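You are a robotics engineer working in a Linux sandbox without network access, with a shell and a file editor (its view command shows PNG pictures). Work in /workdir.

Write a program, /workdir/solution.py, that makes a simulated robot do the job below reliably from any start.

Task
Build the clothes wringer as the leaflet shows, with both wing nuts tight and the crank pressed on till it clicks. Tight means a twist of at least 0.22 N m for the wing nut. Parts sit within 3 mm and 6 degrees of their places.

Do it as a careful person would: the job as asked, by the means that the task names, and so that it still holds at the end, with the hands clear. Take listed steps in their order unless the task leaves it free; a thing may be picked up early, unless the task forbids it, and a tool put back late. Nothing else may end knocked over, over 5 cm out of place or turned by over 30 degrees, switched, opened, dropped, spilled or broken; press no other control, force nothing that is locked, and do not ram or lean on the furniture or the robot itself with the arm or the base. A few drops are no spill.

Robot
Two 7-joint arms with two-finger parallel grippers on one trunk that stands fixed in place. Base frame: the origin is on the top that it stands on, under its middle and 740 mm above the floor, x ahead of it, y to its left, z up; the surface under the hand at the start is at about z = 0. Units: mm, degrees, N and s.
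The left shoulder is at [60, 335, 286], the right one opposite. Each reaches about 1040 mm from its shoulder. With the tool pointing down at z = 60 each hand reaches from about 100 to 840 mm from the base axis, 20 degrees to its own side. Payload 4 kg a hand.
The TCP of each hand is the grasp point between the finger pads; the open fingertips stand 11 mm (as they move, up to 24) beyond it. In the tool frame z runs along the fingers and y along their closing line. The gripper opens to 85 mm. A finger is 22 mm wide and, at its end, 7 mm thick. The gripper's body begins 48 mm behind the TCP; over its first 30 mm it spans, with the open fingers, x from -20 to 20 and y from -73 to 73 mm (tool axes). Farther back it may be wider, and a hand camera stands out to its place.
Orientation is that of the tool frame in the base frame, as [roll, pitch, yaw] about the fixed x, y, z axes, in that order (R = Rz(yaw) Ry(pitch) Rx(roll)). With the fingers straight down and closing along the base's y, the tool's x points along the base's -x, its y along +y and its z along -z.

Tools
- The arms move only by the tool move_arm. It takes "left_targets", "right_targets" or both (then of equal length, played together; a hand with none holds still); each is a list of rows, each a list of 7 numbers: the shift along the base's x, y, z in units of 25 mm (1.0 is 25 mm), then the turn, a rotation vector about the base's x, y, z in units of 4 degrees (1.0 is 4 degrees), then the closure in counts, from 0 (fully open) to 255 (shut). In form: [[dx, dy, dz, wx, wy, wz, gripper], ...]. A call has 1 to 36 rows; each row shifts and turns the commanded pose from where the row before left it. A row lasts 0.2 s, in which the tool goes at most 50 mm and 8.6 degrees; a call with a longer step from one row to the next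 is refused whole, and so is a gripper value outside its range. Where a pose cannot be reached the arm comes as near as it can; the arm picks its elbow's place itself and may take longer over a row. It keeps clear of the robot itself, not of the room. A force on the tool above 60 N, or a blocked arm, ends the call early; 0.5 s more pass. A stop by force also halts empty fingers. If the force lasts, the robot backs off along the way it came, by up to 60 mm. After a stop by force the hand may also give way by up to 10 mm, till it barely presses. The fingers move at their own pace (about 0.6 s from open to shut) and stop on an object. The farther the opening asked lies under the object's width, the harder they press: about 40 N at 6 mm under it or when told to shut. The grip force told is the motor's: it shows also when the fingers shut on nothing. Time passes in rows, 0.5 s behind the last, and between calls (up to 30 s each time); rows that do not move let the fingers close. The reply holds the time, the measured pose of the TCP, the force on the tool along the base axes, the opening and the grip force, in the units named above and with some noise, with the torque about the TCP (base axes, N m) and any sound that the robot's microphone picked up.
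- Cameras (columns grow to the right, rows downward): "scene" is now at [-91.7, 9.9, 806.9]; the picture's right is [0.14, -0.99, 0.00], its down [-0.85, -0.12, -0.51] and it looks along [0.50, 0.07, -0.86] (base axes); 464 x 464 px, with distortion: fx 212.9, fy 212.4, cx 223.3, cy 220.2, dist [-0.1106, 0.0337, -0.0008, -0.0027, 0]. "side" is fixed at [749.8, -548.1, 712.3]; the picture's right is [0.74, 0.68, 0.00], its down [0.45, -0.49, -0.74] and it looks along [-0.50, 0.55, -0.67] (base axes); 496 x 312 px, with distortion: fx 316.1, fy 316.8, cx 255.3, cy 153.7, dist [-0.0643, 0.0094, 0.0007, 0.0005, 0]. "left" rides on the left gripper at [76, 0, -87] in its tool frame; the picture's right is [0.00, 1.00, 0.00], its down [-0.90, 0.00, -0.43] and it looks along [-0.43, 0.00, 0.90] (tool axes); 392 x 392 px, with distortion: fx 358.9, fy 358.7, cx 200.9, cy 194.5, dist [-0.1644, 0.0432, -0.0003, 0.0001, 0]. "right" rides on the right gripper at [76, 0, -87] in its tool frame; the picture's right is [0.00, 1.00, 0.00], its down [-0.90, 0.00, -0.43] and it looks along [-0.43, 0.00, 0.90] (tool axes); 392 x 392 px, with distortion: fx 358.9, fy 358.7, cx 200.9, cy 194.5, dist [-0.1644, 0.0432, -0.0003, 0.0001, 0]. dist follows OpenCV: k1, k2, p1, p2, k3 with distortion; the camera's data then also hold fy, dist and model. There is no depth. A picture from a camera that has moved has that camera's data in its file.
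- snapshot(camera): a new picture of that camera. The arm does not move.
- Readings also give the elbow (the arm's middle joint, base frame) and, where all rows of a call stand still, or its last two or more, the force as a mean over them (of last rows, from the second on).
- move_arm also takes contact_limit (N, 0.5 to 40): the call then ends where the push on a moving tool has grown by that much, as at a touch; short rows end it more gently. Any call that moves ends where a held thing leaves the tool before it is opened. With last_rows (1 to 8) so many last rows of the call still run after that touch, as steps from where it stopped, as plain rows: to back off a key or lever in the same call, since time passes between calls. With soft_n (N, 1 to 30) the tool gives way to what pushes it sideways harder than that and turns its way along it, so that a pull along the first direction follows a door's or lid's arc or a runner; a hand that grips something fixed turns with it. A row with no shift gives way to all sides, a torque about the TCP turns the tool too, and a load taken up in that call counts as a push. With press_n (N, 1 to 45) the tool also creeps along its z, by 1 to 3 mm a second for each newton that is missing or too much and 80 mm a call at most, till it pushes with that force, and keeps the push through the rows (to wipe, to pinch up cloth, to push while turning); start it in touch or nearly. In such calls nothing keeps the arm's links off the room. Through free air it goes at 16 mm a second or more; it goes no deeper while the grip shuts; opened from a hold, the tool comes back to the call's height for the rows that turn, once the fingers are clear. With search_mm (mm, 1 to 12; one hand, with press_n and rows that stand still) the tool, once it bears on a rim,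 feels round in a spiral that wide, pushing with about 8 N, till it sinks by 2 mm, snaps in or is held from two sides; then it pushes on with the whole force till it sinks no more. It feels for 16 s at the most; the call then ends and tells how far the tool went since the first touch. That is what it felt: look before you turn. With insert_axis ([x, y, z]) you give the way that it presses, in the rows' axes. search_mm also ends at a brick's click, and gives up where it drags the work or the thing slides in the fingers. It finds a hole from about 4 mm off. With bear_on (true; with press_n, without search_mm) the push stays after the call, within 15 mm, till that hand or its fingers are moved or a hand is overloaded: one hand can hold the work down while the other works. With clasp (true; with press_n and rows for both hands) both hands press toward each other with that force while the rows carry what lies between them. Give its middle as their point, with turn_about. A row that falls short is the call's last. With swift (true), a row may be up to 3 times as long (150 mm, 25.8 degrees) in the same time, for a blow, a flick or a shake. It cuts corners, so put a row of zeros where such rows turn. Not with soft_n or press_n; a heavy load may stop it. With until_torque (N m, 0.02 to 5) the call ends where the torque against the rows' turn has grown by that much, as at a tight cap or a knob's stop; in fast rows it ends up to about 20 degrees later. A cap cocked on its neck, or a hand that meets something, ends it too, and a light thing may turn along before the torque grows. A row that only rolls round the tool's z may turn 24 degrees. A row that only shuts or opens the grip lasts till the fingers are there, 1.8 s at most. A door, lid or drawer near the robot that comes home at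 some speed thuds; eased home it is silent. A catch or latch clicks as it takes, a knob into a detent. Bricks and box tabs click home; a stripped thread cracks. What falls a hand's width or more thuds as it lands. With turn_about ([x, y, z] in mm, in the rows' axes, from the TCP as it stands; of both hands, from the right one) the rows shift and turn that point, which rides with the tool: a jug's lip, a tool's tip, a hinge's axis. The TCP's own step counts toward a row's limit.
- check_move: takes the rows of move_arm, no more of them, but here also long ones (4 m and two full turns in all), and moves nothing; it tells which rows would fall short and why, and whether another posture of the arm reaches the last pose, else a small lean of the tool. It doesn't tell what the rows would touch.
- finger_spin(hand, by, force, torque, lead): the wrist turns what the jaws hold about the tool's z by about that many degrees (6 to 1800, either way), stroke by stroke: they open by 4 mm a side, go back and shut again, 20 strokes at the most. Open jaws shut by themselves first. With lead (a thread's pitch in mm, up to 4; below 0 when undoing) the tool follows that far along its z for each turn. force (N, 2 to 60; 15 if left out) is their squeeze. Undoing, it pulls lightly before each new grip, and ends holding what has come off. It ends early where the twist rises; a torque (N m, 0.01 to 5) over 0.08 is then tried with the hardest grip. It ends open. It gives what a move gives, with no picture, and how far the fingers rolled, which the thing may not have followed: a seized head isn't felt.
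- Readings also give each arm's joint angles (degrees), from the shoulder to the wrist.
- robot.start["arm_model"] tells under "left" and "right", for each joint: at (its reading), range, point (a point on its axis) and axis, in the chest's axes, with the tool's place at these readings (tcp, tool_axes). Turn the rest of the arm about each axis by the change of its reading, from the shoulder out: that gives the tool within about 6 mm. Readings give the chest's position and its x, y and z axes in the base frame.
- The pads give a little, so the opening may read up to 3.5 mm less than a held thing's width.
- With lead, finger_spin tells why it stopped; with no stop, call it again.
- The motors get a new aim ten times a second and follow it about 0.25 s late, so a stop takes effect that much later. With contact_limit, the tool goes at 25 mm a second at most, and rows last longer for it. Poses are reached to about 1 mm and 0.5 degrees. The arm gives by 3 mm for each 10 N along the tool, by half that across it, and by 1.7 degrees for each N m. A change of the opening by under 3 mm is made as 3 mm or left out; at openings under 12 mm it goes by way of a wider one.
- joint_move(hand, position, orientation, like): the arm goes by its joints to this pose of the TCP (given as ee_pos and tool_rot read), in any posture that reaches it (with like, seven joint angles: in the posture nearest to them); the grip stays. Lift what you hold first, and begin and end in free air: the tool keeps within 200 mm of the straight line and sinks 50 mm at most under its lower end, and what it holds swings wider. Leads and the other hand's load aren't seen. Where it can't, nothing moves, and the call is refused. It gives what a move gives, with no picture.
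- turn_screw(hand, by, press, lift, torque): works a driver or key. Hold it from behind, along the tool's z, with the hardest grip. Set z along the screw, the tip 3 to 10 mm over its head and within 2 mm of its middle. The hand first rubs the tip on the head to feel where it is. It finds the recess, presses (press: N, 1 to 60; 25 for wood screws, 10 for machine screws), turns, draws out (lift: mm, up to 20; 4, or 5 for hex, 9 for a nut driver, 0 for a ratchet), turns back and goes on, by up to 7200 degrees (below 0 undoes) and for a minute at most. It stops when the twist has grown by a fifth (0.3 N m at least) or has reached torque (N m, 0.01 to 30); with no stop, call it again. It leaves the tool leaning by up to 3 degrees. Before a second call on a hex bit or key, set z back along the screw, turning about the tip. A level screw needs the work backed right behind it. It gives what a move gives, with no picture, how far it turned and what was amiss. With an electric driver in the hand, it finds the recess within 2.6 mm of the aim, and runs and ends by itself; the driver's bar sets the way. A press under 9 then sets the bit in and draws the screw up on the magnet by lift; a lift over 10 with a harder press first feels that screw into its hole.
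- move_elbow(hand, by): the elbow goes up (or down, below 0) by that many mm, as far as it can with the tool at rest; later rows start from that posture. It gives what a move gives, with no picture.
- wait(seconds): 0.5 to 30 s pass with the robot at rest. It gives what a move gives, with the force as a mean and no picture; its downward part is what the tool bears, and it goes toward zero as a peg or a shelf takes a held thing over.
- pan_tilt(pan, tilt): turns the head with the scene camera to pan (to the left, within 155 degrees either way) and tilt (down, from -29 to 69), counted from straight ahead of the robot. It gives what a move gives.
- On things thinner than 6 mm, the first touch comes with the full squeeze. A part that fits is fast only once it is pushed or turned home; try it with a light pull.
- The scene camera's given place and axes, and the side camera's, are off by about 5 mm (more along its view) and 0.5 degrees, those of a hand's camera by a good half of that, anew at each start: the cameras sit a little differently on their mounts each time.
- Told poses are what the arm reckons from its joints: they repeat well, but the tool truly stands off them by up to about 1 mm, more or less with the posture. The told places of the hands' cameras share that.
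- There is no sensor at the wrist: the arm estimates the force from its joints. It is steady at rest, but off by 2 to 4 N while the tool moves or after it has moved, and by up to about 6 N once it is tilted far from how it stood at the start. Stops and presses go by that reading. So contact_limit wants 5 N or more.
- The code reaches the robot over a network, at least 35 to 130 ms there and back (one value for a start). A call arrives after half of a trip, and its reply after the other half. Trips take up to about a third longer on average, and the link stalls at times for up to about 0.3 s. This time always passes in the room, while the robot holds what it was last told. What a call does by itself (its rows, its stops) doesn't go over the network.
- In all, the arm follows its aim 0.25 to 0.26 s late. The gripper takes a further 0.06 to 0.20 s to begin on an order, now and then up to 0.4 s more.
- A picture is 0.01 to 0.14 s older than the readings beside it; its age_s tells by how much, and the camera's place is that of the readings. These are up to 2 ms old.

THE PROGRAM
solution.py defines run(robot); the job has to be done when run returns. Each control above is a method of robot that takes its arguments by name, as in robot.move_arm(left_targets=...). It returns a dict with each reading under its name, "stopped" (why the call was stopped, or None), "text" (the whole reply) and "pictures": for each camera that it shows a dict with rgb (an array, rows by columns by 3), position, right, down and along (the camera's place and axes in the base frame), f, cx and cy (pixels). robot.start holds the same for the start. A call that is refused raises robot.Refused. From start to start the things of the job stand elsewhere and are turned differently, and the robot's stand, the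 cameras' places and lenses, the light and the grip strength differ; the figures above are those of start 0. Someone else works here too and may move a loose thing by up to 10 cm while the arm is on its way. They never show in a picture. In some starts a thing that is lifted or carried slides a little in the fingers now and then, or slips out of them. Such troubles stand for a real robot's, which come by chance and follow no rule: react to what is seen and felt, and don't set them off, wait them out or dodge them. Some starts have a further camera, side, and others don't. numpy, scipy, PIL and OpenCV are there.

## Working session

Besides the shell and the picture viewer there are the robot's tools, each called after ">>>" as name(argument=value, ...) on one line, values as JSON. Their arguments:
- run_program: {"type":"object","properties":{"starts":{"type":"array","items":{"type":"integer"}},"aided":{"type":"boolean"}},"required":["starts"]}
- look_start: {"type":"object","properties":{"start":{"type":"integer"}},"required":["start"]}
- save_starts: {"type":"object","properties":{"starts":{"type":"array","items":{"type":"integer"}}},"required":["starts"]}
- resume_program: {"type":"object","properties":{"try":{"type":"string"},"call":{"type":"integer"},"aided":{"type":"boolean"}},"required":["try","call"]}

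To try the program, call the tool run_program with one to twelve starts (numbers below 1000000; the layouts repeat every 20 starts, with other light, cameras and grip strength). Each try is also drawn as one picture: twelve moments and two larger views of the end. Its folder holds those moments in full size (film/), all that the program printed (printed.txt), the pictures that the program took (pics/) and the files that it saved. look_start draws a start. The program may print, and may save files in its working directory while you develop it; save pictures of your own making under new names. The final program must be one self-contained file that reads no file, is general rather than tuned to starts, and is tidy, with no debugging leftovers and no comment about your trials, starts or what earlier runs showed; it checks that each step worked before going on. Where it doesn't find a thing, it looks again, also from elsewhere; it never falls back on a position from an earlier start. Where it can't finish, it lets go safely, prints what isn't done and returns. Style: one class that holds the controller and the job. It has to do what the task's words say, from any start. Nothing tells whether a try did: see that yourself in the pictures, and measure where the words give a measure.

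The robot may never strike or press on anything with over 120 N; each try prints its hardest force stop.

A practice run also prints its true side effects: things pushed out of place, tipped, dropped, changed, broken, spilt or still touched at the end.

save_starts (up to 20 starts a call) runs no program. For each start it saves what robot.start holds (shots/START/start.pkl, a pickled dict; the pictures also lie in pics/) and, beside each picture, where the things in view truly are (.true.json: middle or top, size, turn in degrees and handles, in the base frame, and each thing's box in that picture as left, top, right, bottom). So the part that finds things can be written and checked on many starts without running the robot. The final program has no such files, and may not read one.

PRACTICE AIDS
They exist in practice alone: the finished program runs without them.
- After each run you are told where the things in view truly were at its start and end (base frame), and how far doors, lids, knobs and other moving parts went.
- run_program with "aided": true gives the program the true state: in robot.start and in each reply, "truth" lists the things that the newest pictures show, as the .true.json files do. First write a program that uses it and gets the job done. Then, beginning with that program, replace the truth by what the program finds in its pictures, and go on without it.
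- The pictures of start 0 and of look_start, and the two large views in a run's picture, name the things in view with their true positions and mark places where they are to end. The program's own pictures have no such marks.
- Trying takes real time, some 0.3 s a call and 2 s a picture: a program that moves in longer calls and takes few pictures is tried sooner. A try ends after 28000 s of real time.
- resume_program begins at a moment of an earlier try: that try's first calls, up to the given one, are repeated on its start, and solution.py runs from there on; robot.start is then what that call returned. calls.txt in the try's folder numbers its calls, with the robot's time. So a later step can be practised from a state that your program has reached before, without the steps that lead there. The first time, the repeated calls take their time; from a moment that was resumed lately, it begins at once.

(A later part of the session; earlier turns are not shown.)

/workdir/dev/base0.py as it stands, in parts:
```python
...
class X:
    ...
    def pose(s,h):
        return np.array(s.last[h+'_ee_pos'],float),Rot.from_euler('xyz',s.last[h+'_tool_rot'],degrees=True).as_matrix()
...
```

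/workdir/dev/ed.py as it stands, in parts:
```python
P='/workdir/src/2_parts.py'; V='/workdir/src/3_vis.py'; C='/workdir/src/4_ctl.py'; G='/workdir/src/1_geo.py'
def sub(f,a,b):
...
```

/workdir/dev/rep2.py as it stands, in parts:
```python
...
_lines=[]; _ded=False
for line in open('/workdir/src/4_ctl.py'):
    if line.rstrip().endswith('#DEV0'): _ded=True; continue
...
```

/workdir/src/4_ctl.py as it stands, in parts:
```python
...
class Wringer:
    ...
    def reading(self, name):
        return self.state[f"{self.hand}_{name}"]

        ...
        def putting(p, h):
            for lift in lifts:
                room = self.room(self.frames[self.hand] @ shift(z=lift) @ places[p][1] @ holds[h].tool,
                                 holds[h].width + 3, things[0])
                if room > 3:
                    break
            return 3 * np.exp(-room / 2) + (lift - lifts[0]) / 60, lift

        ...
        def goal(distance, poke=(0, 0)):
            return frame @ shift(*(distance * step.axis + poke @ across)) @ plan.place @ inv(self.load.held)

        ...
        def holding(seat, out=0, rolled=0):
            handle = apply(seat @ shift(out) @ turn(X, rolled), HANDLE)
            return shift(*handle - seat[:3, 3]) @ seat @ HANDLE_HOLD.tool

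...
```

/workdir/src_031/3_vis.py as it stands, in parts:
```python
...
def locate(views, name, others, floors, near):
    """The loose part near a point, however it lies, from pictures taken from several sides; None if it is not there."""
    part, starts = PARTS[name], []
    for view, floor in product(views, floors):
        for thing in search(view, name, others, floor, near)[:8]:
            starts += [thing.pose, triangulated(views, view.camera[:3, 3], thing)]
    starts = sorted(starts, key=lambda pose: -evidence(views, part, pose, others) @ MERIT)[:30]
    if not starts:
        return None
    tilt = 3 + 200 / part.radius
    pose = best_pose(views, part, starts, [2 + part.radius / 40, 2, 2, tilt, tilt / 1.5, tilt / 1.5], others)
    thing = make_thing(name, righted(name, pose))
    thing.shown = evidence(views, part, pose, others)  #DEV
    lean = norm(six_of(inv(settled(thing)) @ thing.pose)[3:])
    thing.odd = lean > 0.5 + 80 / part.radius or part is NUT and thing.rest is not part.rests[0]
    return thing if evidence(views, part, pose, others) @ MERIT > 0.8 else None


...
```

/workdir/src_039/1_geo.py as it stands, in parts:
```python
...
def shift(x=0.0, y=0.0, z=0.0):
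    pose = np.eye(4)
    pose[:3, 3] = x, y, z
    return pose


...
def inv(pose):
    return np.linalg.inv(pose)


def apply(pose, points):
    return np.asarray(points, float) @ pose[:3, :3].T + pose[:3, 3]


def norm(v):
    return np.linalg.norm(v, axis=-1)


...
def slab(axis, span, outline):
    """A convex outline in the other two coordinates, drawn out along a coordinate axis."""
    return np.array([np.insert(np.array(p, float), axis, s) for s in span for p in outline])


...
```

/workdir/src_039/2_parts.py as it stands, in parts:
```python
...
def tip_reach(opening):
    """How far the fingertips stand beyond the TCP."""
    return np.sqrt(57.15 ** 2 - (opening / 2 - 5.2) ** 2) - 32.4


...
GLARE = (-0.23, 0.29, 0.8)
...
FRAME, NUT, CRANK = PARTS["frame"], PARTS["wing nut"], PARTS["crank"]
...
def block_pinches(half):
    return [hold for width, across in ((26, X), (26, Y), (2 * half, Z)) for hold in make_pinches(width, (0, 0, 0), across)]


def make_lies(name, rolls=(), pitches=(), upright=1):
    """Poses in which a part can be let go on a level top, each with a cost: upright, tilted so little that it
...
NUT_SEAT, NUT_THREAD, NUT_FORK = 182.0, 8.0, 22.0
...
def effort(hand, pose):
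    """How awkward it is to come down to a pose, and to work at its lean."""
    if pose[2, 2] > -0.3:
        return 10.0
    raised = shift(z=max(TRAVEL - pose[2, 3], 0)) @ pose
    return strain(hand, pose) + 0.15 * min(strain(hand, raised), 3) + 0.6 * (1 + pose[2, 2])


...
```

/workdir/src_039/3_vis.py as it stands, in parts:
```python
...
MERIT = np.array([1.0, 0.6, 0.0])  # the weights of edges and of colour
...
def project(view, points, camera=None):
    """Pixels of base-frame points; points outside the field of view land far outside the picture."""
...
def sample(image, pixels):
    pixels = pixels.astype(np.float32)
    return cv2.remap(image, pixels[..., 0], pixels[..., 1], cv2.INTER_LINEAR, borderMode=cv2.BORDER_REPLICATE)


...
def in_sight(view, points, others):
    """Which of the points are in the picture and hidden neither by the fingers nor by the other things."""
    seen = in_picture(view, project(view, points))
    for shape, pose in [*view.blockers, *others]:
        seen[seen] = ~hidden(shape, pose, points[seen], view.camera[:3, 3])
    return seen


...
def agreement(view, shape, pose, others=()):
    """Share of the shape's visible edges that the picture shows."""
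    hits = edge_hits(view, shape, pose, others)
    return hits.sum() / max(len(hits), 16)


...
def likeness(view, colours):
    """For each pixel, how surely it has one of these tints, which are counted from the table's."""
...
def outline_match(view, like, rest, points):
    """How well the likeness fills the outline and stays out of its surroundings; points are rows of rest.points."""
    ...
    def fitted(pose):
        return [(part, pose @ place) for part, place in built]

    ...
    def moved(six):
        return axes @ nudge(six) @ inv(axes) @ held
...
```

```bash
cd /workdir && sed -n 1260,1650p solution.py
```

```text
    # ------------------------------------------------------------ taking and putting

    def see_loose(self, thing, views, **options):
        """Renews the pose of a loose part that the fingers are about to take."""
        others = self.assembly() + [(t.part, t.pose) for t in self.loose if t is not thing]
        fits = relocate(views, thing, others, **options)
        if fits < 0.33:
            self.forget(thing)
            raise RuntimeError("it is no longer where it was")

    def approach(self, thing, hold):
        """Brings the open fingers just above the part, which is looked at from two places on the way."""
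        def merit(pose):
            sight = apply(inv(pose @ self.mount[self.hand]), thing.middle)
            return (min(self.room(pose, self.reading("opening"), thing), 12) - 12 * (strain(self.hand, pose) > 1)
                    - 8 * (max(abs(sight[:2])) > 0.4 * sight[2]))

        tool = settled(thing) @ hold.tool
        above, axes = backed(tool, 55 + 0.6 * thing.part.radius), level(tool)[:3, :2]
        asides = [(-45, 0), (-30, 0), (-15, 0), (0, 0), (30, 35), (30, -35), (30, 0), (55, 0)]
        if min(self.room(backed(tool, up), 85, thing) for up in (55, 100, 150)) < 8:
            self.grip(hold.width + 11)
        self.travel(max((shift(*axes @ aside) @ above for aside in asides), key=merit))
        first = self.look()
        self.see_loose(thing, [first])
        self.move(backed(settled(thing) @ hold.tool, 55))
        self.grip(hold.width + 11)
        self.move(backed(settled(thing) @ hold.tool, 30))
        sight = (first.camera - thing.pose)[:3, 3]
        self.see_loose(thing, [first, self.look()], moves=[sight * z / sight[2] for z in (0, -4, 4)], sink=3)

    def take(self, plan):
        """Grips the part as planned, and notes how it sits in the hand before it is lifted."""
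        self.use(plan.hand)
        thing, hold, part = plan.thing, plan.hold, plan.thing.part
        self.shunned.append(thing.pose @ hold.tool)
        self.approach(thing, hold)
        goal = settled(thing) @ hold.tool
        self.move(goal, 2.5, contact_limit=8)
        require(norm((self.tool() - goal)[:3, 3]) < 4, "the fingers met something")
        self.grip(hold.width - hold.squeeze)
        narrower = hold.width - self.reading("opening")
        require(self.gripping() and -4 < narrower < max(hold.squeeze - 4, 4), "the fingers missed it")
        self.forget(thing)
        view, tilt = self.look(), tilt_slack(thing)
        others = self.assembly() + [(t.part, t.pose) for t in self.loose]
        pads = shift(*apply(goal, tip_reach(hold.width) * Z))
        poses = [refine([view], part, pads @ turn(Z, angle) @ inv(pads) @ thing.pose, [2, 2, 0.05, tilt, tilt, 3], others,
                        (10, 8, 6, 4, 3, 2, 2)) for angle in (range(-60, 61, 8) if narrower > 4 else [0])]
        pose = max(poses, key=lambda pose: agreement(view, part, pose, others))
        held = inv(view.tool) @ pose
        self.load = SimpleNamespace(name=thing.name, part=part, held=held, seen=in_hand(view, part, held))
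        self.rise(self.aim[2, 3] + 24, 6)
        self.rise(self.aim[2, 3] + 30, 15)

    def watch_load(self):
        """A picture, after which the held part's pose takes in any sliding."""
        load, view, others = self.load, self.look(), self.assembly()
        seen = in_hand(view, load.part, load.seen, others)
        slid = norm(apply(seen, load.part.corners) - apply(load.seen, load.part.corners)).mean()
        before, after = (agreement(view, load.part, view.tool @ held, others) for held in (load.seen, seen))
        if slid > 1.2 and after > before + 0.13:
            load.held, load.seen = seen @ inv(load.seen) @ load.held, seen
        view.blockers.append((load.part, view.tool @ load.seen))
        return view

    def let_go(self, wider=11):
        """Opens the fingers a little, draws back any finger that is under the part, rises and opens them fully."""
        underneath, self.load = self.load and abs(self.aim[2, 1]) > 0.55, None
        self.grip(self.reading("opening") + wider)
        if underneath:
            self.move(shift(z=3) @ self.aim, 1.5)
            self.move(shift(*-20 * self.aim[:2, 2], 1) @ self.aim, 2)
        self.move(shift(z=25) @ self.aim if underneath else backed(self.aim, 25), 5)
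        self.rise(260)
        self.grip(85)

    def hand_over(self):
        """Passes the held part to the other hand in the air; if that gets no grip on it, the first hand keeps it."""
        load, self.load = self.load, None
        plan, self.load = self.plan_passing(load), load
        if not plan:
            return
        self.travel(plan.thing.pose @ inv(load.held))
        self.watch_load()
        pose, hold, self.load = self.tool() @ load.held, plan.hold, None
        self.switch()
        with suppress(RuntimeError, self.robot.Refused):
            self.grip(hold.width + 14)
            self.travel(pose @ hold.tool @ shift(z=-100))
            if self.move(pose @ hold.tool, 4, contact_limit=8):
                self.grip(hold.width - hold.squeeze)
        if self.gripping() and abs(self.reading("opening") - hold.width) < 4:
            load.held = load.seen = inv(self.tool()) @ pose
            self.switch()
        self.grip(self.reading("opening") + 14)
        self.move(self.aim @ shift(z=-70), 5)
        self.grip(85)
        self.use(OTHER[self.hand])
        self.load = load

    def put_aside(self):
        """Lowers the held part onto an open place, as near upright as the hold allows, and lets go."""
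        load, frame = self.load, self.frames[self.hand]

        def tool(place, lift=0):
            return shift(z=lift) @ frame @ place @ inv(load.held)

        def crowding(option):
            return 3 * np.exp(-self.room(tool(option[1], 8), self.reading("opening") + 11) / 2)

        places = self.open_places(load.name)
        require(places, "there is no room to put it down")
        _, (_, place) = cheapest(places, lambda option: option[0] + effort(self.hand, tool(option[1])), crowding)
        self.travel(tool(place, 30))
        self.watch_load()
        self.move(tool(place, 8), 4, contact_limit=8)
        self.move(tool(place, -4), 1, contact_limit=6)
        self.let_go()
        self.laid.append(shift(*-place[:3, 3]) @ place)
        return self.note(make_thing(load.name, frame @ place))

    def aim_at(self, step, views):
        """The frame's pose, as the pictures show it around the step's seat."""
        others = self.assembly()[1:]
        frame = refine(views, FRAME, self.frames[self.hand], [0.8, 0.8, 0.5, 0.03, 0.03, 0.15], others, FINE)
        require(agreement(views[0], FRAME, frame, others) > 0.3, "the frame has moved")
        if step.guide:
            shape, place = step.guide
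            poses = [refine(views, shape, frame @ shift(x, y) @ place, [0.8, 0.8, 0.3, 0.01, 0.01, 0.01], (), FINE)
                     for x, y in product((0, -2.5, 2.5), repeat=2)]
            frame = max(poses, key=lambda pose: agreement(views[-1], shape, pose)) @ inv(place)
        return frame

    def insert(self, step, plan):
        """Brings the held part to its seat; where it meets an edge, draws back and tries a little to one side."""
        frame = self.frames[self.hand]
        across = np.array([1.6 * Z, Y] if step.axis is X else [X, Y])

        def goal(distance, poke=(0, 0)):
            return frame @ shift(*(distance * step.axis + poke @ across)) @ plan.place @ inv(self.load.held)

        def still_to_go():
            return (inv(frame) @ self.tool() @ self.load.held - plan.place)[:3, 3] @ step.axis

        distance = step.catch + 10
        start = goal(distance)
        lookout = min((shift(*side * frame[:2, 1], max(z - start[2, 3], 0)) @ start
                       for z in (TRAVEL, 250, 210) for side in (70, -70)),
                      key=lambda pose: strain(self.hand, pose) + 3 * (self.room(pose, 85) < 20) - pose[2, 3] / 80)
        self.travel(lookout)
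        first = self.watch_load()
        frame = self.aim_at(step, [first])
        self.move(shift(z=(lookout - start)[2, 3]) @ goal(distance))
        if not self.move(goal(distance), 5, contact_limit=9):
            require(step.axis is Z, "something is in the way")
            distance = still_to_go() + 10
            self.move(goal(distance), 2)
        deepest, pokes, self.clicked = np.inf, [np.zeros(2)], False
        while pokes:
            poke = pokes.pop(0)
            frame = self.aim_at(step, [first, self.watch_load()])
            self.move(goal(distance - 4, poke), 2)
            self.move(goal(plan.lift or -3, poke), 1.3, contact_limit=9)
            left = still_to_go()
            if left < plan.lift + min(step.catch / 2, 5.5) or self.clicked and step.part is CRANK:
                return
            if left < deepest - 4:
                deepest, pokes = left, list(poke + POKES)
            distance = max(deepest + 10, left + 6)
            self.move(goal(distance, poke), 2)
        self.move(goal(max(distance, step.catch + 7)), 3)
        raise RuntimeError("it does not go in")

    def see_at_seat(self, step, views):
        """The part's pose if the pictures show it at or near its seat, and how far from the seat that is."""
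        frame, others = self.frames[self.hand], self.assembly()
        if len(views) > 1:
            frame = refine(views, FRAME, frame, [0.8, 0.8, 0.5, 0.03, 0.03, 0.15], others[1:], FINE)
            self.note_frame(frame)
        seats = np.array([frame @ step.seat @ way for way in step.ways])
        pose = best_pose(views, step.part, seats, step.play, others)
        shown, off = evidence(views, step.part, pose, others)[:2], norm((pose - seats)[:, :3, 3]).min()
        return (pose if all(shown > step.proof) else None), off

    def see_seated(self, step, trouble):
        """The pose of a fitted part, from where the hand is."""
        pose, off = self.see_at_seat(step, [self.look()])
        require(pose is not None and off < 5, trouble)
        return pose

    def seated(self, step):
        """Whether the part is seen in its seat; one that is only near it counts as loose."""
        pose, off = self.see_at_seat(step, self.observe(step.part, self.frames[self.hand] @ step.seat))
        if pose is None:
            return False
        thing = self.note(make_thing(step.name, pose, odd=True))
        if off < (2.4 if step.play is LENGTHWISE else 4):
            self.forget(thing)
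            return True
        return False

    # ------------------------------------------------------------ the wing nuts and the crank

    def twist(self):
        """The torque against turning clockwise, as the resting arm reads it."""
        self.follow([self.aim] * 2)
        return self.reading("torque")[2]

    def roll(self, angle, pace, **options):
        """Turns the tool clockwise about the vertical."""
        angles = np.linspace(0, angle, 1 + int(np.ceil(abs(angle) / pace)))[1:]
        return self.follow([about(self.aim, np.array([0, 0, 0, 0, 0, -a])) for a in angles], **options)

    def spare_roll(self):
        """How far the wrist can comfortably go on turning clockwise."""
        return 90 + wrap(yaw_of(self.aim) - easy_yaw(self.hand, self.aim))

    def wind(self, push):
        """Turns the nut between the pads till the wrist ends, or its wings push the pads apart with that force."""
        for _ in range(8):
            if self.spare_roll() < 5:
                break
            free = self.roll(self.spare_roll(), 10, until_torque=0.35)
            for count in range(16):
                if self.reading("grip_force") > push and not self.state["stopped"]:
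                    return True
                if self.reading("grip_force") < 3 and (free or count > 2):
                    break
                self.roll(3, 1.5)
        return False

    def tighten(self, step):
        """Screws the nut down by half turns, with the fingers as a fork round its body, till it is well tight."""
        stud = apply(self.frames[self.hand], step.seat[:3, 3])
        easy = easy_yaw(self.hand, tool_at(stud, 0))
        self.travel(tool_at(stud + 70 * Z, easy))
        nut = self.see_seated(step, "it is not on its stud")
        goal = tool_at([*nut[:2, 3], NUT_SEAT + 5 + tip_reach(NUT_FORK)], easy + 10 + wrap(heading(nut[:3, 0]) - easy - 10, 180))
        self.grip(52)
        self.move(shift(z=35) @ goal)
        self.move(goal, 2.5, contact_limit=9)
        require(norm((self.tool() - goal)[:3, 3]) < 3, "the fingers met something")
        push = 14
        for _ in range(20):
            self.grip(NUT_FORK)
            require(self.reading("opening") < NUT_FORK + 5, "the fingers are on its wings")
            if self.wind(push):
                loaded = self.twist()
                self.grip(52)
                if loaded - self.twist() > 0.33:
                    return self.let_go()
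                push = min(push + 3, 22)
            else:
                self.grip(52)
            self.roll(-190 if self.spare_roll() < 30 else -10, 12)
        raise RuntimeError("it does not get tight")

    def press_crank(self, step):
        """Pushes the held crank along the roller, ever harder, till it clicks; takes it off again if it does not."""
        frame, start = self.frames[self.hand], self.aim
        out, ahead = frame[:3, 0], 0

        def frame_slid():
            return -(inv(frame @ step.seat) @ self.tool() @ self.load.held)[0, 3] - ROLLER_PLAY

        while not self.clicked and ahead < 40 and self.reading("contact_force") @ out < 50 and frame_slid() < 6:
            ahead += 3
            if not self.follow([shift(*(back - ahead) * out) @ start for back in (2, 1, 0, 0, 0)]):
                break
            self.aim = shift(*-ahead * out) @ start
        self.note_frame(frame @ shift(-max(frame_slid(), 0)))
        self.move(shift(*3 * out) @ self.tool() if self.clicked else shift(*30 * out) @ start, 2)
        require(self.clicked, "it does not click")
        self.let_go(6)

    def hang_crank(self, step):
        """Leads the crank by its handle till it hangs down and the roller is back in the middle.
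        Both spring back a little, so they are led somewhat too far."""
        def holding(seat, out=0, rolled=0):
            handle = apply(seat @ shift(out) @ turn(X, rolled), HANDLE)
            return shift(*handle - seat[:3, 3]) @ seat @ HANDLE_HOLD.tool

        self.use(min(SIDE, key=lambda hand: effort(hand, holding(self.frames[hand] @ step.seat)) + 0.2 * (hand != self.hand)))
        for beyond in (3.5, 3.5, 5.5, 2):
            crank, off = self.see_at_seat(step, self.observe(CRANK, self.frames[self.hand] @ step.seat))
            require(crank is not None and off < 15, "it is not on the roller")
            seat = self.frames[self.hand] @ step.seat
            out, aside, _, rolled = six_of(inv(seat) @ crank)[:4]
            hanging = abs(rolled) < min(4.5 + self.attempt / 2, 6)
            if hanging and abs(out) < 1.8:
                return
            angles = np.linspace(rolled, rolled if hanging else -beyond * np.sign(rolled), 2 + int(abs(rolled) / 10))
            way = [holding(seat @ shift(0, aside), -out / 4 if i else out, angle) for i, angle in enumerate(angles)]
            self.grip(HANDLE_HOLD.width + 11)
            self.travel(backed(way[0], 25))
            require(self.move(way[0], 2.5, contact_limit=9), "the fingers met something")
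            self.grip(HANDLE_HOLD.width - 2)
            self.drag(way[1:] + 2 * way[-1:])
            self.let_go()
        raise RuntimeError("it does not turn down")

    # ------------------------------------------------------------ the job

    def prepare(self):
        if not self.attempt:
            self.use("left")
            self.look_round()
        self.choose_crank_end()

    def fetch(self, step):
        """Takes the step's part in a hold that it can be fitted with, laying it out afresh where it lies awkwardly."""
        things = [thing for thing in self.loose if thing.name == step.name]
        require(things, "it is not to be seen")
        plan = self.plan_step(step, things) if len(things) > 1 else None
        thing = plan.thing if plan else things[0]
        for _ in range(4):
            thing = self.inspect(thing)
            plan = self.plan_step(step, [thing])
            if plan:
                self.take(plan)
                return plan
            plan = self.plan_laying_out(thing) or self.doubt(thing, "no hand can get at it")
            self.take(plan)
            if step.part.radius > 60 and plan.place[2, 2] < 0.4:
                self.hand_over()
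            thing = self.put_aside()
        raise RuntimeError("it does not lie so that it can be fitted")

    def fit_part(self, step):
        if self.attempt and self.seated(step):
            return
        self.insert(step, self.fetch(step))
        if step.part is CRANK:
            return self.press_crank(step)
        self.let_go()
        require(self.seated(step), "it does not sit in its place")

    def recover(self):
        """Puts down what the hand holds, and brings the hand up clear."""
        if self.load and self.gripping():
            self.put_aside()
        else:
            self.let_go()

    def persist(self, name, action, *arguments):
        """Does something; where that fails, looks round and has another go, with the same hand to begin."""
        for self.attempt in range(12):
            try:
                if self.attempt:
                    hand = self.hand
                    self.recover()
                    self.look_round()
                    self.use(hand)
                return action(*arguments)
            except (RuntimeError, ValueError, cv2.error, self.robot.Refused) as trouble:
                print(f"{name}: {trouble}")
        raise RuntimeError(name)

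    def do_step(self, step):
        self.persist(step.name, self.fit_part, step)
        if step.part is NUT:
            self.persist(step.name, self.tighten, step)
        if step.part is CRANK:
            self.persist(step.name, self.hang_crank, step)
        self.built.append((step.part, step.seat))
        self.loose = [thing for thing in self.loose if any(thing.part is later.part for later in self.todo[1:])]
        self.shunned, self.blanks, self.laid = [], [], []

    def build(self):
        try:
            self.persist("looking round", self.prepare)
            while self.todo:
                self.do_step(self.todo[0])
                self.todo.pop(0)
            print("The wringer is built.")
        except RuntimeError:
            print("Not done:", ", ".join(step.name for step in self.todo))
            for way_out in (self.recover, self.let_go):
                with suppress(RuntimeError, self.robot.Refused):
                    way_out()
        with suppress(RuntimeError, self.robot.Refused):
            self.park()


def run(robot):
    Wringer(robot).build()
```

```bash
cd /workdir && awk 'length>120{print FILENAME":"FNR": "length}' solution.py | wc -l; awk 'length>120{print FNR": "$0}' solution.py; python3 -m pyflakes solution.py 2>&1 | head
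```

```text
29
141:     walls = [slab(axis, (-half, half), [(inner, 0), (inner + 0.5, 0), (inner + 2.3, 3.5), (inner + 2.3, 22), (inner, 22)])
275:     "top bar": make_part(bar_solids(), [(0.16, -0.13, -0.05), (0.1, 0.03, 0.25), (-0.05, 0.16, 0.4), GLARE], (Z, -Z, Y)),
308:     return [hold for width, across in ((26, X), (26, Y), (2 * half, Z)) for hold in make_pinches(width, (0, 0, 0), across)]
315:     tilts = [turn(axis, sign * angle) for axis, angles in ((X, rolls), (Y, pitches)) for angle in angles for sign in (1, -1)]
351:     "pressure block": (block_pinches(14), make_lies("pressure block", [20], [20]) + [(0.0, shift(z=14) @ turn(X, 180))]),
665:     tints = np.concatenate([sample(likeness(view, part.colours), project(view, core[None]))[0, in_sight(view, core, others)]
682:     return about(pose, fit(lambda n: [(v, v.camera, shape, about(pose, n), others) for v in views], slack, reaches=reaches))
691:         return (edges - 0.5) * count / usual + MERIT[1] * colour + 0.06 * (pose[2, :3] @ part.rests[0].pose[2, :3] > 0.9), pose
725:     poses = [refine(views, thing.part, shift(*move) @ settled(thing), [3, 3, sink, tilt, tilt, 4], others) for move in moves]
771:                 match = agreement(view, part, thing.pose, others) + 0.6 * outline_match(view, like, rest, points[None])[0]
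782:     poses = [shift(*thing.middle + distance * sight) @ turn(level(thing.pose)[:3, 1], pitch) @ shift(*-thing.middle) @ thing.pose
785:     return poses[np.argmax(sum(outline_match(view, likeness(view, thing.part.colours), thing.rest, points) for view in views))]
803:     tilt, flip = 3 + 200 / part.radius, shift(z=np.ptp(part.corners[:, 2]) + 2 * part.corners[:, 2].min()) @ turn(X, 180)
819:         bare = ~np.any([hidden(*other, points, view.camera[:3, 3]) for other in fitted(frame)] + [points[:, 2] < 0], axis=0)
854:     return moved(fit(lambda six: [(view, view.camera, part, view.tool @ moved(six), others)], [0.8, 0.3, 3, 0.3, 2, 0.4],
962:                                                    orientation=self.reading("tool_rot"), like=[swing, 10, 0, 90, 0, 80, roll])
980:         elif not self.load and len(straight) < 10 and 90 < min(self.aim[2, 3], goal[2, 3]) < 285 and all(map(clear, straight)):
1019:         self.latest[self.hand] = make_view(picture, tool, self.mount[self.hand], self.reading("opening"), self.table[self.hand])
1111:             covering = any(old.name != thing.name and norm((apply(old.pose, old.part.core) - thing.middle)[:, :2]).min() < 8
1125:                         new.name != old.name or gap(new.part, new.pose, old.part, old.pose) > -4) for old in self.loose):
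1128:                     self.berths.setdefault(new.name, shift(*new.pose[:2, 3], LEVELS[1]) @ turn(Z, heading(new.pose[:3, 0])))
1209:         return SimpleNamespace(cost=cost, hand=hand, hold=holds[h], thing=things[i], place=places[p][1], lift=putting(p, h)[1])
1221:         offers = [tool_at(MEETING, yaw, -SIDE[self.hand] * lean * X) for yaw, lean in product(range(0, 360, 30), (45, 65, 85))]
1237:             return min(4, *(cost + effort(hand, frame @ place @ hold.tool) for hand, hold, cost in fitting)) if part is CRANK else 0
1245:         return [(cost + sequel(place) + 1.5 * sum(abs(np.diag(inv(old) @ place)[:3]).min() > 0.9 for old in self.laid[-2:]), place)
1246:                 for cost, place in places if all(gap(part, frame @ place, t.part, t.pose) > 4 for t in self.loose if t is not skip)]
1308:         poses = [refine([view], part, pads @ turn(Z, angle) @ inv(pads) @ thing.pose, [2, 2, 0.05, tilt, tilt, 3], others,
1499:         goal = tool_at([*nut[:2, 3], NUT_SEAT + 5 + tip_reach(NUT_FORK)], easy + 10 + wrap(heading(nut[:3, 0]) - easy - 10, 180))
1544:         self.use(min(SIDE, key=lambda hand: effort(hand, holding(self.frames[hand] @ step.seat)) + 0.2 * (hand != self.hand)))
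python3.13: No module named pyflakes
```

```bash
cd /workdir && cat > /tmp/wrap.py <<'EOF'
import glob
pairs = [
('[(inner, 0), (inner + 0.5, 0), (inner + 2.3, 3.5), (inner + 2.3, 22), (inner, 22)])', None),
]
R = []
def w(a, b): R.append((a, b))
w('    walls = [slab(axis, (-half, half), [(inner, 0),', '    walls = [slab(axis, (-half, half),\n                  [(inner, 0),')
w('(-0.05, 0.16, 0.4), GLARE], (Z, -Z, Y)),', '(-0.05, 0.16, 0.4), GLARE],\n                         (Z, -Z, Y)),')
w('(2 * half, Z)) for hold in make_pinches', '(2 * half, Z))\n            for hold in make_pinches')
w('((X, rolls), (Y, pitches)) for angle in angles', '((X, rolls), (Y, pitches))\n             for angle in angles')
w('(block_pinches(14), make_lies(', '(block_pinches(14),\n                       make_lies(')
w('    tints = np.concatenate([sample(likeness(view, part.colours), project(view, core[None]))[0, in_sight(view, core, others)]\n                            for view in views])',
  '    tints = np.concatenate([\n        sample(likeness(view, part.colours), project(view, core[None]))[0, in_sight(view, core, others)]\n        for view in views])')
w('others) for v in views], slack, reaches=reaches))', 'others) for v in views], slack,\n                           reaches=reaches))')
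w('        return (edges - 0.5) * count / usual + MERIT[1] * colour + 0.06 * (pose[2, :3] @ part.rests[0].pose[2, :3] > 0.9), pose',
  '        return ((edges - 0.5) * count / usual + MERIT[1] * colour\n                + 0.06 * (pose[2, :3] @ part.rests[0].pose[2, :3] > 0.9)), pose')
w('[3, 3, sink, tilt, tilt, 4], others) for move in moves]', '[3, 3, sink, tilt, tilt, 4], others)\n             for move in moves]')
w('                match = agreement(view, part, thing.pose, others) + 0.6 * outline_match(view, like, rest, points[None])[0]',
  '                match = (agreement(view, part, thing.pose, others)\n                         + 0.6 * outline_match(view, like, rest, points[None])[0])')
w('pitch) @ shift(*-thing.middle) @ thing.pose\n             for pitch', 'pitch)\n             @ shift(*-thing.middle) @ thing.pose for pitch')
w('thing.rest, points) for view in views))]', 'thing.rest, points)\n                               for view in views))]')
w('    tilt, flip = 3 + 200 / part.radius, shift(z=', '    tilt = 3 + 200 / part.radius\n    flip = shift(z=')
w('for other in fitted(frame)] + [points[:, 2] < 0], axis=0)', 'for other in fitted(frame)]\n                       + [points[:, 2] < 0], axis=0)')
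w('view.tool @ moved(six), others)], [0.8, 0.3, 3, 0.3, 2, 0.4],\n                     reaches=', 'view.tool @ moved(six), others)],\n                     [0.8, 0.3, 3, 0.3, 2, 0.4], reaches=')
w('orientation=self.reading("tool_rot"), like=', 'orientation=self.reading("tool_rot"),\n                                                   like=')
w('        elif not self.load and len(straight) < 10 and 90 < min(self.aim[2, 3], goal[2, 3]) < 285 and all(map(clear, straight)):',
  '        elif (not self.load and len(straight) < 10 and 90 < min(self.aim[2, 3], goal[2, 3]) < 285\n              and all(map(clear, straight))):')
w('self.mount[self.hand], self.reading("opening"), self.table[self.hand])', 'self.mount[self.hand], self.reading("opening"),\n                                           self.table[self.hand])')
w('any(old.name != thing.name and norm((apply(old.pose, old.part.core) - thing.middle)[:, :2]).min() < 8\n', 'any(old.name != thing.name\n                           and norm((apply(old.pose, old.part.core) - thing.middle)[:, :2]).min() < 8\n')
w('old.part, old.pose) > -4) for old in self.loose):', 'old.part, old.pose) > -4)\n                        for old in self.loose):')
w('self.berths.setdefault(new.name, shift(', 'self.berths.setdefault(new.name,\n                                           shift(')
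w('place=places[p][1], lift=putting(p, h)[1])', 'place=places[p][1],\n                               lift=putting(p, h)[1])')
w('* lean * X) for yaw, lean in product', '* lean * X)\n                  for yaw, lean in product')
w('            return min(4, *(cost + effort(hand, frame @ place @ hold.tool) for hand, hold, cost in fitting)) if part is CRANK else 0\n',
  '            costs = (cost + effort(hand, frame @ place @ hold.tool) for hand, hold, cost in fitting)\n            return min(4, *costs) if part is CRANK else 0\n\n        def repeats(place):\n            return sum(abs(np.diag(inv(old) @ place)[:3]).min() > 0.9 for old in self.laid[-2:])\n')
w('1.5 * sum(abs(np.diag(inv(old) @ place)[:3]).min() > 0.9 for old in self.laid[-2:]), place)\n                for cost, place in places if all(',
  '1.5 * repeats(place), place) for cost, place in places\n                if all(')
w('@ thing.pose, [2, 2, 0.05, tilt, tilt, 3], others,\n                        (10, 8, 6, 4, 3, 2, 2)) for angle', '@ thing.pose, [2, 2, 0.05, tilt, tilt, 3],\n                        others, (10, 8, 6, 4, 3, 2, 2)) for angle')
w('tip_reach(NUT_FORK)], easy + 10', 'tip_reach(NUT_FORK)],\n                       easy + 10')
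w('effort(hand, holding(self.frames[hand] @ step.seat)) + 0.2 * (hand != self.hand)))', 'effort(hand, holding(self.frames[hand] @ step.seat))\n                     + 0.2 * (hand != self.hand)))')
fs = {f: open(f).read() for f in ['src/1_geo.py','src/2_parts.py','src/3_vis.py','src/4_ctl.py']}
for a, b in R:
    n = sum(t.count(a) for t in fs.values())
    if n != 1: print('MISS', n, a[:70]); continue
    for f in fs: fs[f] = fs[f].replace(a, b)
for f in fs: open(f, 'w').write(fs[f])
EOF
python3 /tmp/wrap.py; ./fin.sh; awk 'length>120{print FNR": "$0}' solution.py
python3 - <<'EOF'
import ast, difflib
a=ast.unparse(ast.parse(open('/tmp/final_039.py').read())).splitlines(); b=ast.unparse(ast.parse(open('/workdir/solution.py').read())).splitlines()
print('\n'.join(l[:220] for l in difflib.unified_diff(a,b,lineterm='',n=0)))
EOF
```

```text
640:    red, green, blue = np.moveaxis(np.log(rgb + 4), -1, 0)
1674 solution.py
--- 
+++ 
@@ -613 +613,2 @@
-    tilt, flip = (3 + 200 / part.radius, shift(z=np.ptp(part.corners[:, 2]) + 2 * part.corners[:, 2].min()) @ turn(X, 180))
+    tilt = 3 + 200 / part.radius
+    flip = shift(z=np.ptp(part.corners[:, 2]) + 2 * part.corners[:, 2].min()) @ turn(X, 180)
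@@ -1012 +1013,5 @@
-            return min(4, *(cost + effort(hand, frame @ place @ hold.tool) for hand, hold, cost in fitting)) if part is CRANK else 0
+            costs = (cost + effort(hand, frame @ place @ hold.tool) for hand, hold, cost in fitting)
+            return min(4, *costs) if part is CRANK else 0
+
+        def repeats(place):
+            return sum((abs(np.diag(inv(old) @ place)[:3]).min() > 0.9 for old in self.laid[-2:]))
@@ -1017 +1022 @@
-        return [(cost + sequel(place) + 1.5 * sum((abs(np.diag(inv(old) @ place)[:3]).min() > 0.9 for old in self.laid[-2:])), place) for cost, place in places if all((gap(part, frame @ place, t.part, t.pose) > 4 for t 
+        return [(cost + sequel(place) + 1.5 * repeats(place), place) for cost, place in places if all((gap(part, frame @ place, t.part, t.pose) > 4 for t in self.loose if t is not skip))]
```

```bash
cd /workdir && mkdir -p src_040 && cp src/*.py src_040/ && cp solution.py src_040/final.py && md5sum solution.py
```

```text
bd70160583b87740e3eff872a4468a04  solution.py
```

>>> run_program(starts=[500,507], aided=false)

```text
start 500: the program ran to its end; ended at 2024 s after 904 calls; force stops 0; side effects: none; picture: runs/040_start500/film.png
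truly, at the start (base frame, mm): wringer frame middle [385.0, 101.0, 101.0], turned -4.0 degrees; drip pan middle [280.0, 293.0, 15.0], turned 0.0 degrees; bearing block middle [187.0, -205.0, 15.0], turned -90.0 degrees; pressure block middle [311.0, -205.0, 18.0], turned -90.0 degrees; bearing block middle [249.0, -205.0, 15.0], turned -90.0 degrees; pressure block middle [358.0, -180.0, 18.0], turned 85.0 degrees; crank roller middle [280.0, 441.0, 24.0], turned -90.0 degrees; top roller middle [265.0, 371.0, 24.0], turned -90.0 degrees; leaf spring middle [280.0, -269.0, 13.0], turned 0.0 degrees; top bar middle [280.0, -351.0, 12.0], turned 0.0 degrees; wing nut middle [177.0, 160.0, 16.0], turned 0.0 degrees; wing nut middle [177.0, 88.0, 16.0], turned 0.0 degrees; wringer crank middle [178.0, -9.0, 17.0], turned 0.0 degrees; wringer leaflet middle [535.0, -220.0, 133.0], turned -90.0 degrees; wringer tray middle [280.0, -285.0, 7.0], turned -90.0 degrees; roller tray middle [280.0, 365.0, 7.0], turned -90.0 degrees
truly, at the end (base frame, mm): wringer frame middle [385.0, 101.0, 101.0], turned -4.0 degrees; drip pan middle [385.0, 102.0, 26.0], turned 176.0 degrees; bearing block middle [290.0, 108.0, 56.0], turned -4.0 degrees; pressure block middle [291.0, 108.0, 132.0], turned 176.0 degrees; bearing block middle [480.0, 94.0, 56.0], turned -4.0 degrees; pressure block middle [481.0, 94.0, 132.0], turned 176.0 degrees; crank roller middle [403.0, 100.0, 73.0], turned -94.0 degrees; top roller middle [385.0, 102.0, 112.0], turned 86.0 degrees; leaf spring middle [385.0, 101.0, 154.0], turned -4.0 degrees; top bar middle [385.0, 102.0, 174.0], turned 176.0 degrees; wing nut middle [289.0, 90.0, 193.0], turned -61.0 degrees; wing nut middle [481.0, 113.0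, 193.0], turned 23.0 degrees; wringer crank middle [548.0, 89.0, 49.0], turned 86.0 degrees; roller tray middle [280.0, 365.0, 7.0], turned -90.0 degrees; wringer tray middle [280.0, -285.0, 7.0], turned -90.0 degrees
The wringer is built.

start 507: the program ran to its end; ended at 2558 s after 1164 calls; force stops 0; side effects: none; picture: runs/040_start507/film.png
truly, at the start (base frame, mm): wringer frame middle [371.0, 28.0, 101.0], turned -85.0 degrees; drip pan middle [330.0, 243.0, 15.0], turned 0.0 degrees; bearing block middle [237.0, -255.0, 15.0], turned -90.0 degrees; pressure block middle [351.0, -234.0, 18.0], turned 29.0 degrees; bearing block middle [299.0, -255.0, 15.0], turned -90.0 degrees; pressure block middle [446.0, -270.0, 18.0], turned -142.0 degrees; crank roller middle [330.0, 391.0, 24.0], turned -90.0 degrees; top roller middle [315.0, 321.0, 24.0], turned -90.0 degrees; leaf spring middle [330.0, -319.0, 13.0], turned 0.0 degrees; top bar middle [330.0, -401.0, 12.0], turned 0.0 degrees; wing nut middle [227.0, 110.0, 16.0], turned 0.0 degrees; wing nut middle [227.0, 38.0, 16.0], turned 0.0 degrees; wringer crank middle [228.0, -59.0, 17.0], turned 0.0 degrees; wringer leaflet middle [585.0, -270.0, 133.0], turned -90.0 degrees; wringer tray middle [330.0, -335.0, 7.0], turned -90.0 degrees; crank tray middle [227.0, 10.0, 8.0], turned -90.0 degrees
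truly, at the end (base frame, mm): wringer frame middle [371.0, 28.0, 101.0], turned -85.0 degrees; drip pan middle [371.0, 27.0, 26.0], turned 95.0 degrees; bearing block middle [380.0, -68.0, 56.0], turned 95.0 degrees; pressure block middle [361.0, 123.0, 132.0], turned -85.0 degrees; bearing block middle [362.0, 122.0, 56.0], turned -85.0 degrees; pressure block middle [379.0, -67.0, 132.0], turned -85.0 degrees; crank roller middle [369.0, 45.0, 73.0], turned 6.0 degrees; top roller middle [371.0, 29.0, 113.0], turned 6.0 degrees; leaf spring middle [370.0, 30.0, 155.0], turned 95.0 degrees; top bar middle [371.0, 28.0, 174.0], turned 95.0 degrees; wing nut middle [397.0, -65.0, 193.0], turned -70.0 degrees; wing nut middle [344.0, 120.0, 193.0], turned 23.0 degrees; wringer crank middle [354.0, 189.0, 49.0], turned -90.0 degrees; wringer tray middle [330.0, -335.0, 7.0], turned -90.0 degrees; roller tray middle [330.0, 315.0, 7.0], turned -90.0 degrees
drip pan: it slipped out of the fingers
crank: it does not turn down
crank: it does not turn down
The wringer is built.
```

```bash
cd /workdir && md5sum solution.py && cat > dev/e040.txt <<'EOF'
500: 385 101 -4; 385 102 26 176; 290 108 56 -4; 291 108 132 176; 480 94 56 -4; 481 94 132 176; 403 100 73 -94; 385 102 112 86; 385 101 154 -4; 385 102 174 176; 289 90 193 -61; 481 113 193 23; 548 89 49 86
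507: 371 28 -85; 371 27 26 95; 380 -68 56 95; 361 123 132 -85; 362 122 56 -85; 379 -67 132 -85; 369 45 73 6; 371 29 113 6; 370 30 155 95; 371 28 174 95; 397 -65 193 -70; 344 120 193 23; 354 189 49 -90
EOF
python3 dev/judge.py dev/e040.txt; cat dev/judge.py; ls runs/040_start507 runs/040_start507/pics | head -30; wc -l runs/040_start507/calls.txt; sed -n 1,60p dev/rep.py; cat dev/rep2.py
```

```text
bd70160583b87740e3eff872a4468a04  solution.py
500 worst pres 1.5 | crank [ 0.3 -1.2  0. ] croll [ 0.  -0.1  0. ] troll [-0.   0.7 -0.5] pan [-0.   0.7  0. ] crank yaw 0
507 worst spring 2.5 | crank [-1.   1.8  0. ] croll [-0.6  0.1  0. ] troll [ 1.3 -0.5  0.5] pan [-0.7 -0.3  0. ] crank yaw 85
# usage: judge.py file ; lines: start frame(x y yaw) then parts x y z yaw separated by ';' in truth order
import sys, numpy as np
names=['pan','bear','pres','bear','pres','croll','troll','spring','bar','nut','nut','crank']
for line in open(sys.argv[1]):
    if not line.strip(): continue
    s,rest=line.split(':'); rows=[list(map(float,r.split())) for r in rest.split(';')]
    fx,fy,fyaw=rows[0]; P=np.array(rows[1:])
    # frame pose from its own rounded truth, refined with the nuts (they sit on the studs)
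    def loc(yaw,c):
        a=np.radians(yaw); R=np.array([[np.cos(a),np.sin(a)],[-np.sin(a),np.cos(a)]]); return (P[:,:2]-c)@R.T
    d=P[9,:2]-P[10,:2]; yaw=np.degrees(np.arctan2(d[1],d[0]))-np.degrees(np.arctan2(36,190)); yaw=fyaw+((yaw-fyaw+90)%180-90)
    c=(np.array([fx,fy])+P[9,:2]+P[10,:2])/3
    L=loc(yaw,c); L*=np.sign(L[11,0])
    want={'pan':(0,0,26),'bear':(95,0,56),'pres':(95,0,132),'croll':(18,0,73),'troll':(0,0,112.5),'spring':(0,0,154.5),'bar':(0,0,174),'nut':(95,18,193),'crank':(163.2,0,49)}
    out=[]
    for n,l,p in zip(names,L,P):
        w=np.array(want[n],float)
        if n in('bear','pres','nut'): w[:2]*=np.sign(l[0])
        e=np.r_[l,p[2]]-w; out.append((n,np.linalg.norm(e),e))
    worst=max(out,key=lambda o:o[1])
    print(s,'worst %s %.1f'%worst[:2],'| crank',np.round(out[-1][2],1),'croll',np.round(out[5][2],1),'troll',np.round(out[6][2],1),'pan',np.round(out[0][2],1),'crank yaw',round((P[11,3]-yaw-90+90)%180-90))
runs/040_start507:
calls.txt
film
film.png
pics
printed.txt
solution.py

runs/040_start507/pics:
000_left.json
000_left.png
000_right.json
000_right.png
000_scene.json
000_scene.png
000_side.json
000_side.png
013_left.json
013_left.png
017_left.json
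017_left.png
027_right.json
027_right.png
032_right.json
032_right.png
037_right.json
037_right.png
042_right.json
042_right.png
047_right.json
1164 runs/040_start507/calls.txt
# helpers to rebuild views from a final-build run: R=Run('036_start315', frame (x,y,yaw))
exec(open('/workdir/dev/lib.py').read())
from PIL import Image
FINE=(5,4,3,2,2)
def pic(f):
    d=json.load(open(f[:-3]+'json')); d['rgb']=np.array(Image.open(f).convert('RGB')); return d
class Run:
    def __init__(s,name,F):
        s.D=f'runs/{name}/pics/'; s.F=F
        s.fs=sorted([f for f in glob.glob(s.D+'*.png') if not f.split('/')[-1].startswith('000')],key=lambda f:int(f.split('/')[-1].split('_')[0]))
        s.table={h:commonest_tint(pic([f for f in s.fs if h in f][0])['rgb']) for h in SIDE}; s.M={h:NOMINAL for h in SIDE}; s.F0={}
        for h in SIDE:
            cal=[s.view(f) for f in s.fs[5:11] if h in f]; pads=make_shape(pad_solids(85.2)); bare=[SimpleNamespace(**{**vars(v),'blockers':[]}) for v in cal]
            un=lambda n:(NOMINAL@nudge(n[3:]),about(F,[*n[:2],0,0,0,n[2]]))
            sc=lambda n:[(v,v.tool@un(n)[0],FRAME,un(n)[1],()) for v in cal]+[(v,v.tool@un(n)[0],pads,v.tool,()) for v in bare]
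            s.M[h],s.F0[h]=un(fit(sc,[6,6,3,2,2.5,3.5,.2,.2,.2],reaches=(20,16,12,8,6,4,3,2,2)))
    def view(s,f,opening=85):
        if isinstance(f,int): f=[g for g in s.fs if int(g.split('/')[-1].split('_')[0])==f][0]
        h=f.split('_')[-1][:-4]; p=pic(f); return make_view(p,camera_of(p)@inv(NOMINAL),s.M[h],opening,s.table[h])
exec(open('/workdir/dev/rep.py').read())
_lines=[]; _ded=False
for line in open('/workdir/src/4_ctl.py'):
    if line.rstrip().endswith('#DEV0'): _ded=True; continue
    if line.rstrip().endswith('#DEV'): continue
    if _ded: line=line[4:]; _ded=False
    _lines.append(line)
exec(''.join(_lines))
def offline(R,done=0):
    w=Wringer.__new__(Wringer); w.hand='right'; w.mount=dict(R.M); w.frames=dict(R.F0); w.berths={}; w.fixtures=list(ROBOT)
    w.todo=STEPS[done:]; w.built=[(s.part,s.seat) for s in STEPS[:done]]; w.loose,w.shunned,w.blanks,w.laid=[],[],[],[]; w.load=None; w.attempt=0
    return w
def replay(w,R,ids):
    hs={h:[] for h in SIDE}
    for i in ids:
        f=[g for g in R.fs if int(g.split('/')[-1].split('_')[0])==i][0]; hs[f.split('_')[-1][:-4]].append(R.view(i))
    w.survey=lambda *a:hs; w.look_round()
    print(ids[0],[(t.name,t.pose[:3,3].round().tolist(),round(heading(t.pose[:3,0])),round(float(t.pose[2,2])),round(float(getattr(t,'score',0)),2)) for t in w.loose],flush=True)
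```

View /workdir/runs/040_start507/film.png

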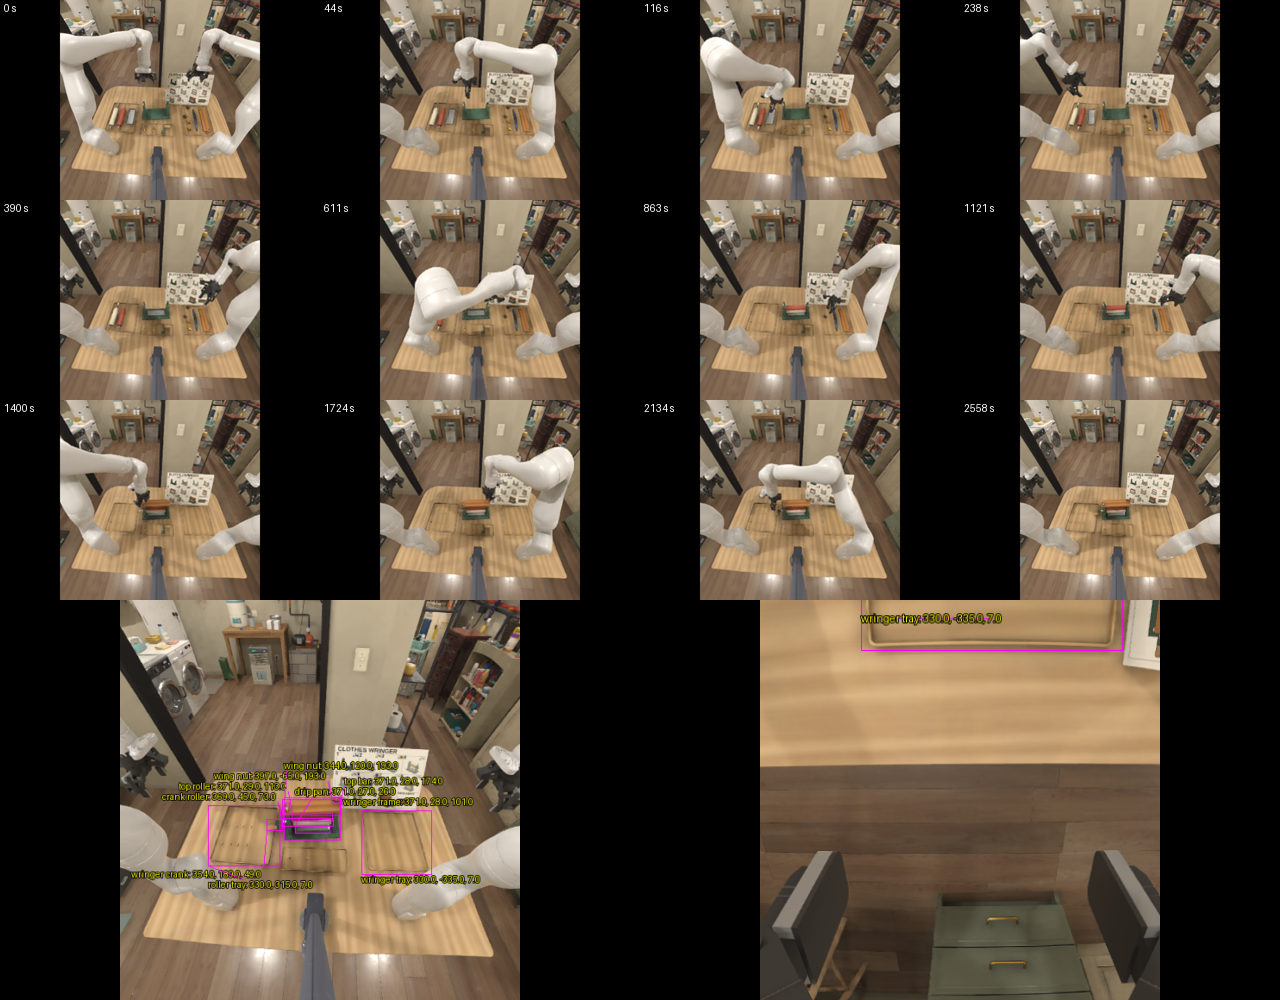

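```bash
cd /workdir && tail -5 runs/040_start507/calls.txt | cut -c1-300; cat dev/t_hang3.py | head -40; ls runs/040_start507/pics/*.png | sed 's/.*\///' | sort -n | tail -48 | tr '\n' ' '
```

```text
1160 2539.2 s snapshot
1161 2551.5 s move_arm
1162 2556.5 s move_arm
1163 2557.4 s move_elbow
1164 2558.3 s move_arm
import sys; A=sys.argv[1:]
exec(open('/workdir/dev/t_plan.py').read().split("if __name__")[0])
st=STEPS[-1]
for s in map(int,A):
    w=world(s); w.choose_crank_end(); p=w.plan_step(st,[t for t in w.loose if t.name=='crank']) ; w.loose=[]; w.built=[(t.part,t.seat) for t in STEPS[:-1]]
    seat=w.frames['left']@st.seat; o=[]
    rolled=six_of(inv(st.seat)@p.place)[3] if p else 50
    for hand in SIDE:
        way=[shift(*apply(seat@turn(X,a),HANDLE)-seat[:3,3])@seat@HANDLE_HOLD.tool for a in (rolled,0)]
        o.append(hand+' e%.2f s%.2f/%.2f r%.0f'%(effort(hand,way[1]),max(strain(hand,t) for t in way),strain(hand,shift(z=290-way[0][2,3])@way[0]),min(w.room(t,36) for t in way)))
    print(s,p and (p.hand,round(p.cost,2)),round(rolled),' | '.join(o),flush=True)
837_right.png 839_right.png 841_right.png 914_right.png 919_right.png 924_right.png 930_right.png 934_right.png 937_right.png 945_right.png 949_right.png 966_right.png 968_right.png 973_right.png 995_right.png 997_right.png 1002_right.png 1018_right.png 1020_right.png 1026_right.png 1043_right.png 1045_right.png 1050_right.png 1073_right.png 1078_right.png 1082_right.png 1090_left.png 1094_left.png 1102_right.png 1104_right.png 1106_right.png 1123_right.png 1125_right.png 1127_right.png 1145_right.png 1147_right.png 1149_right.png 1166_right.png 1168_right.png 1170_right.png 1194_right.png 1198_right.png 1202_right.png 1210_left.png 1214_left.png 1222_right.png 1224_right.png 1226_right.png 
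```

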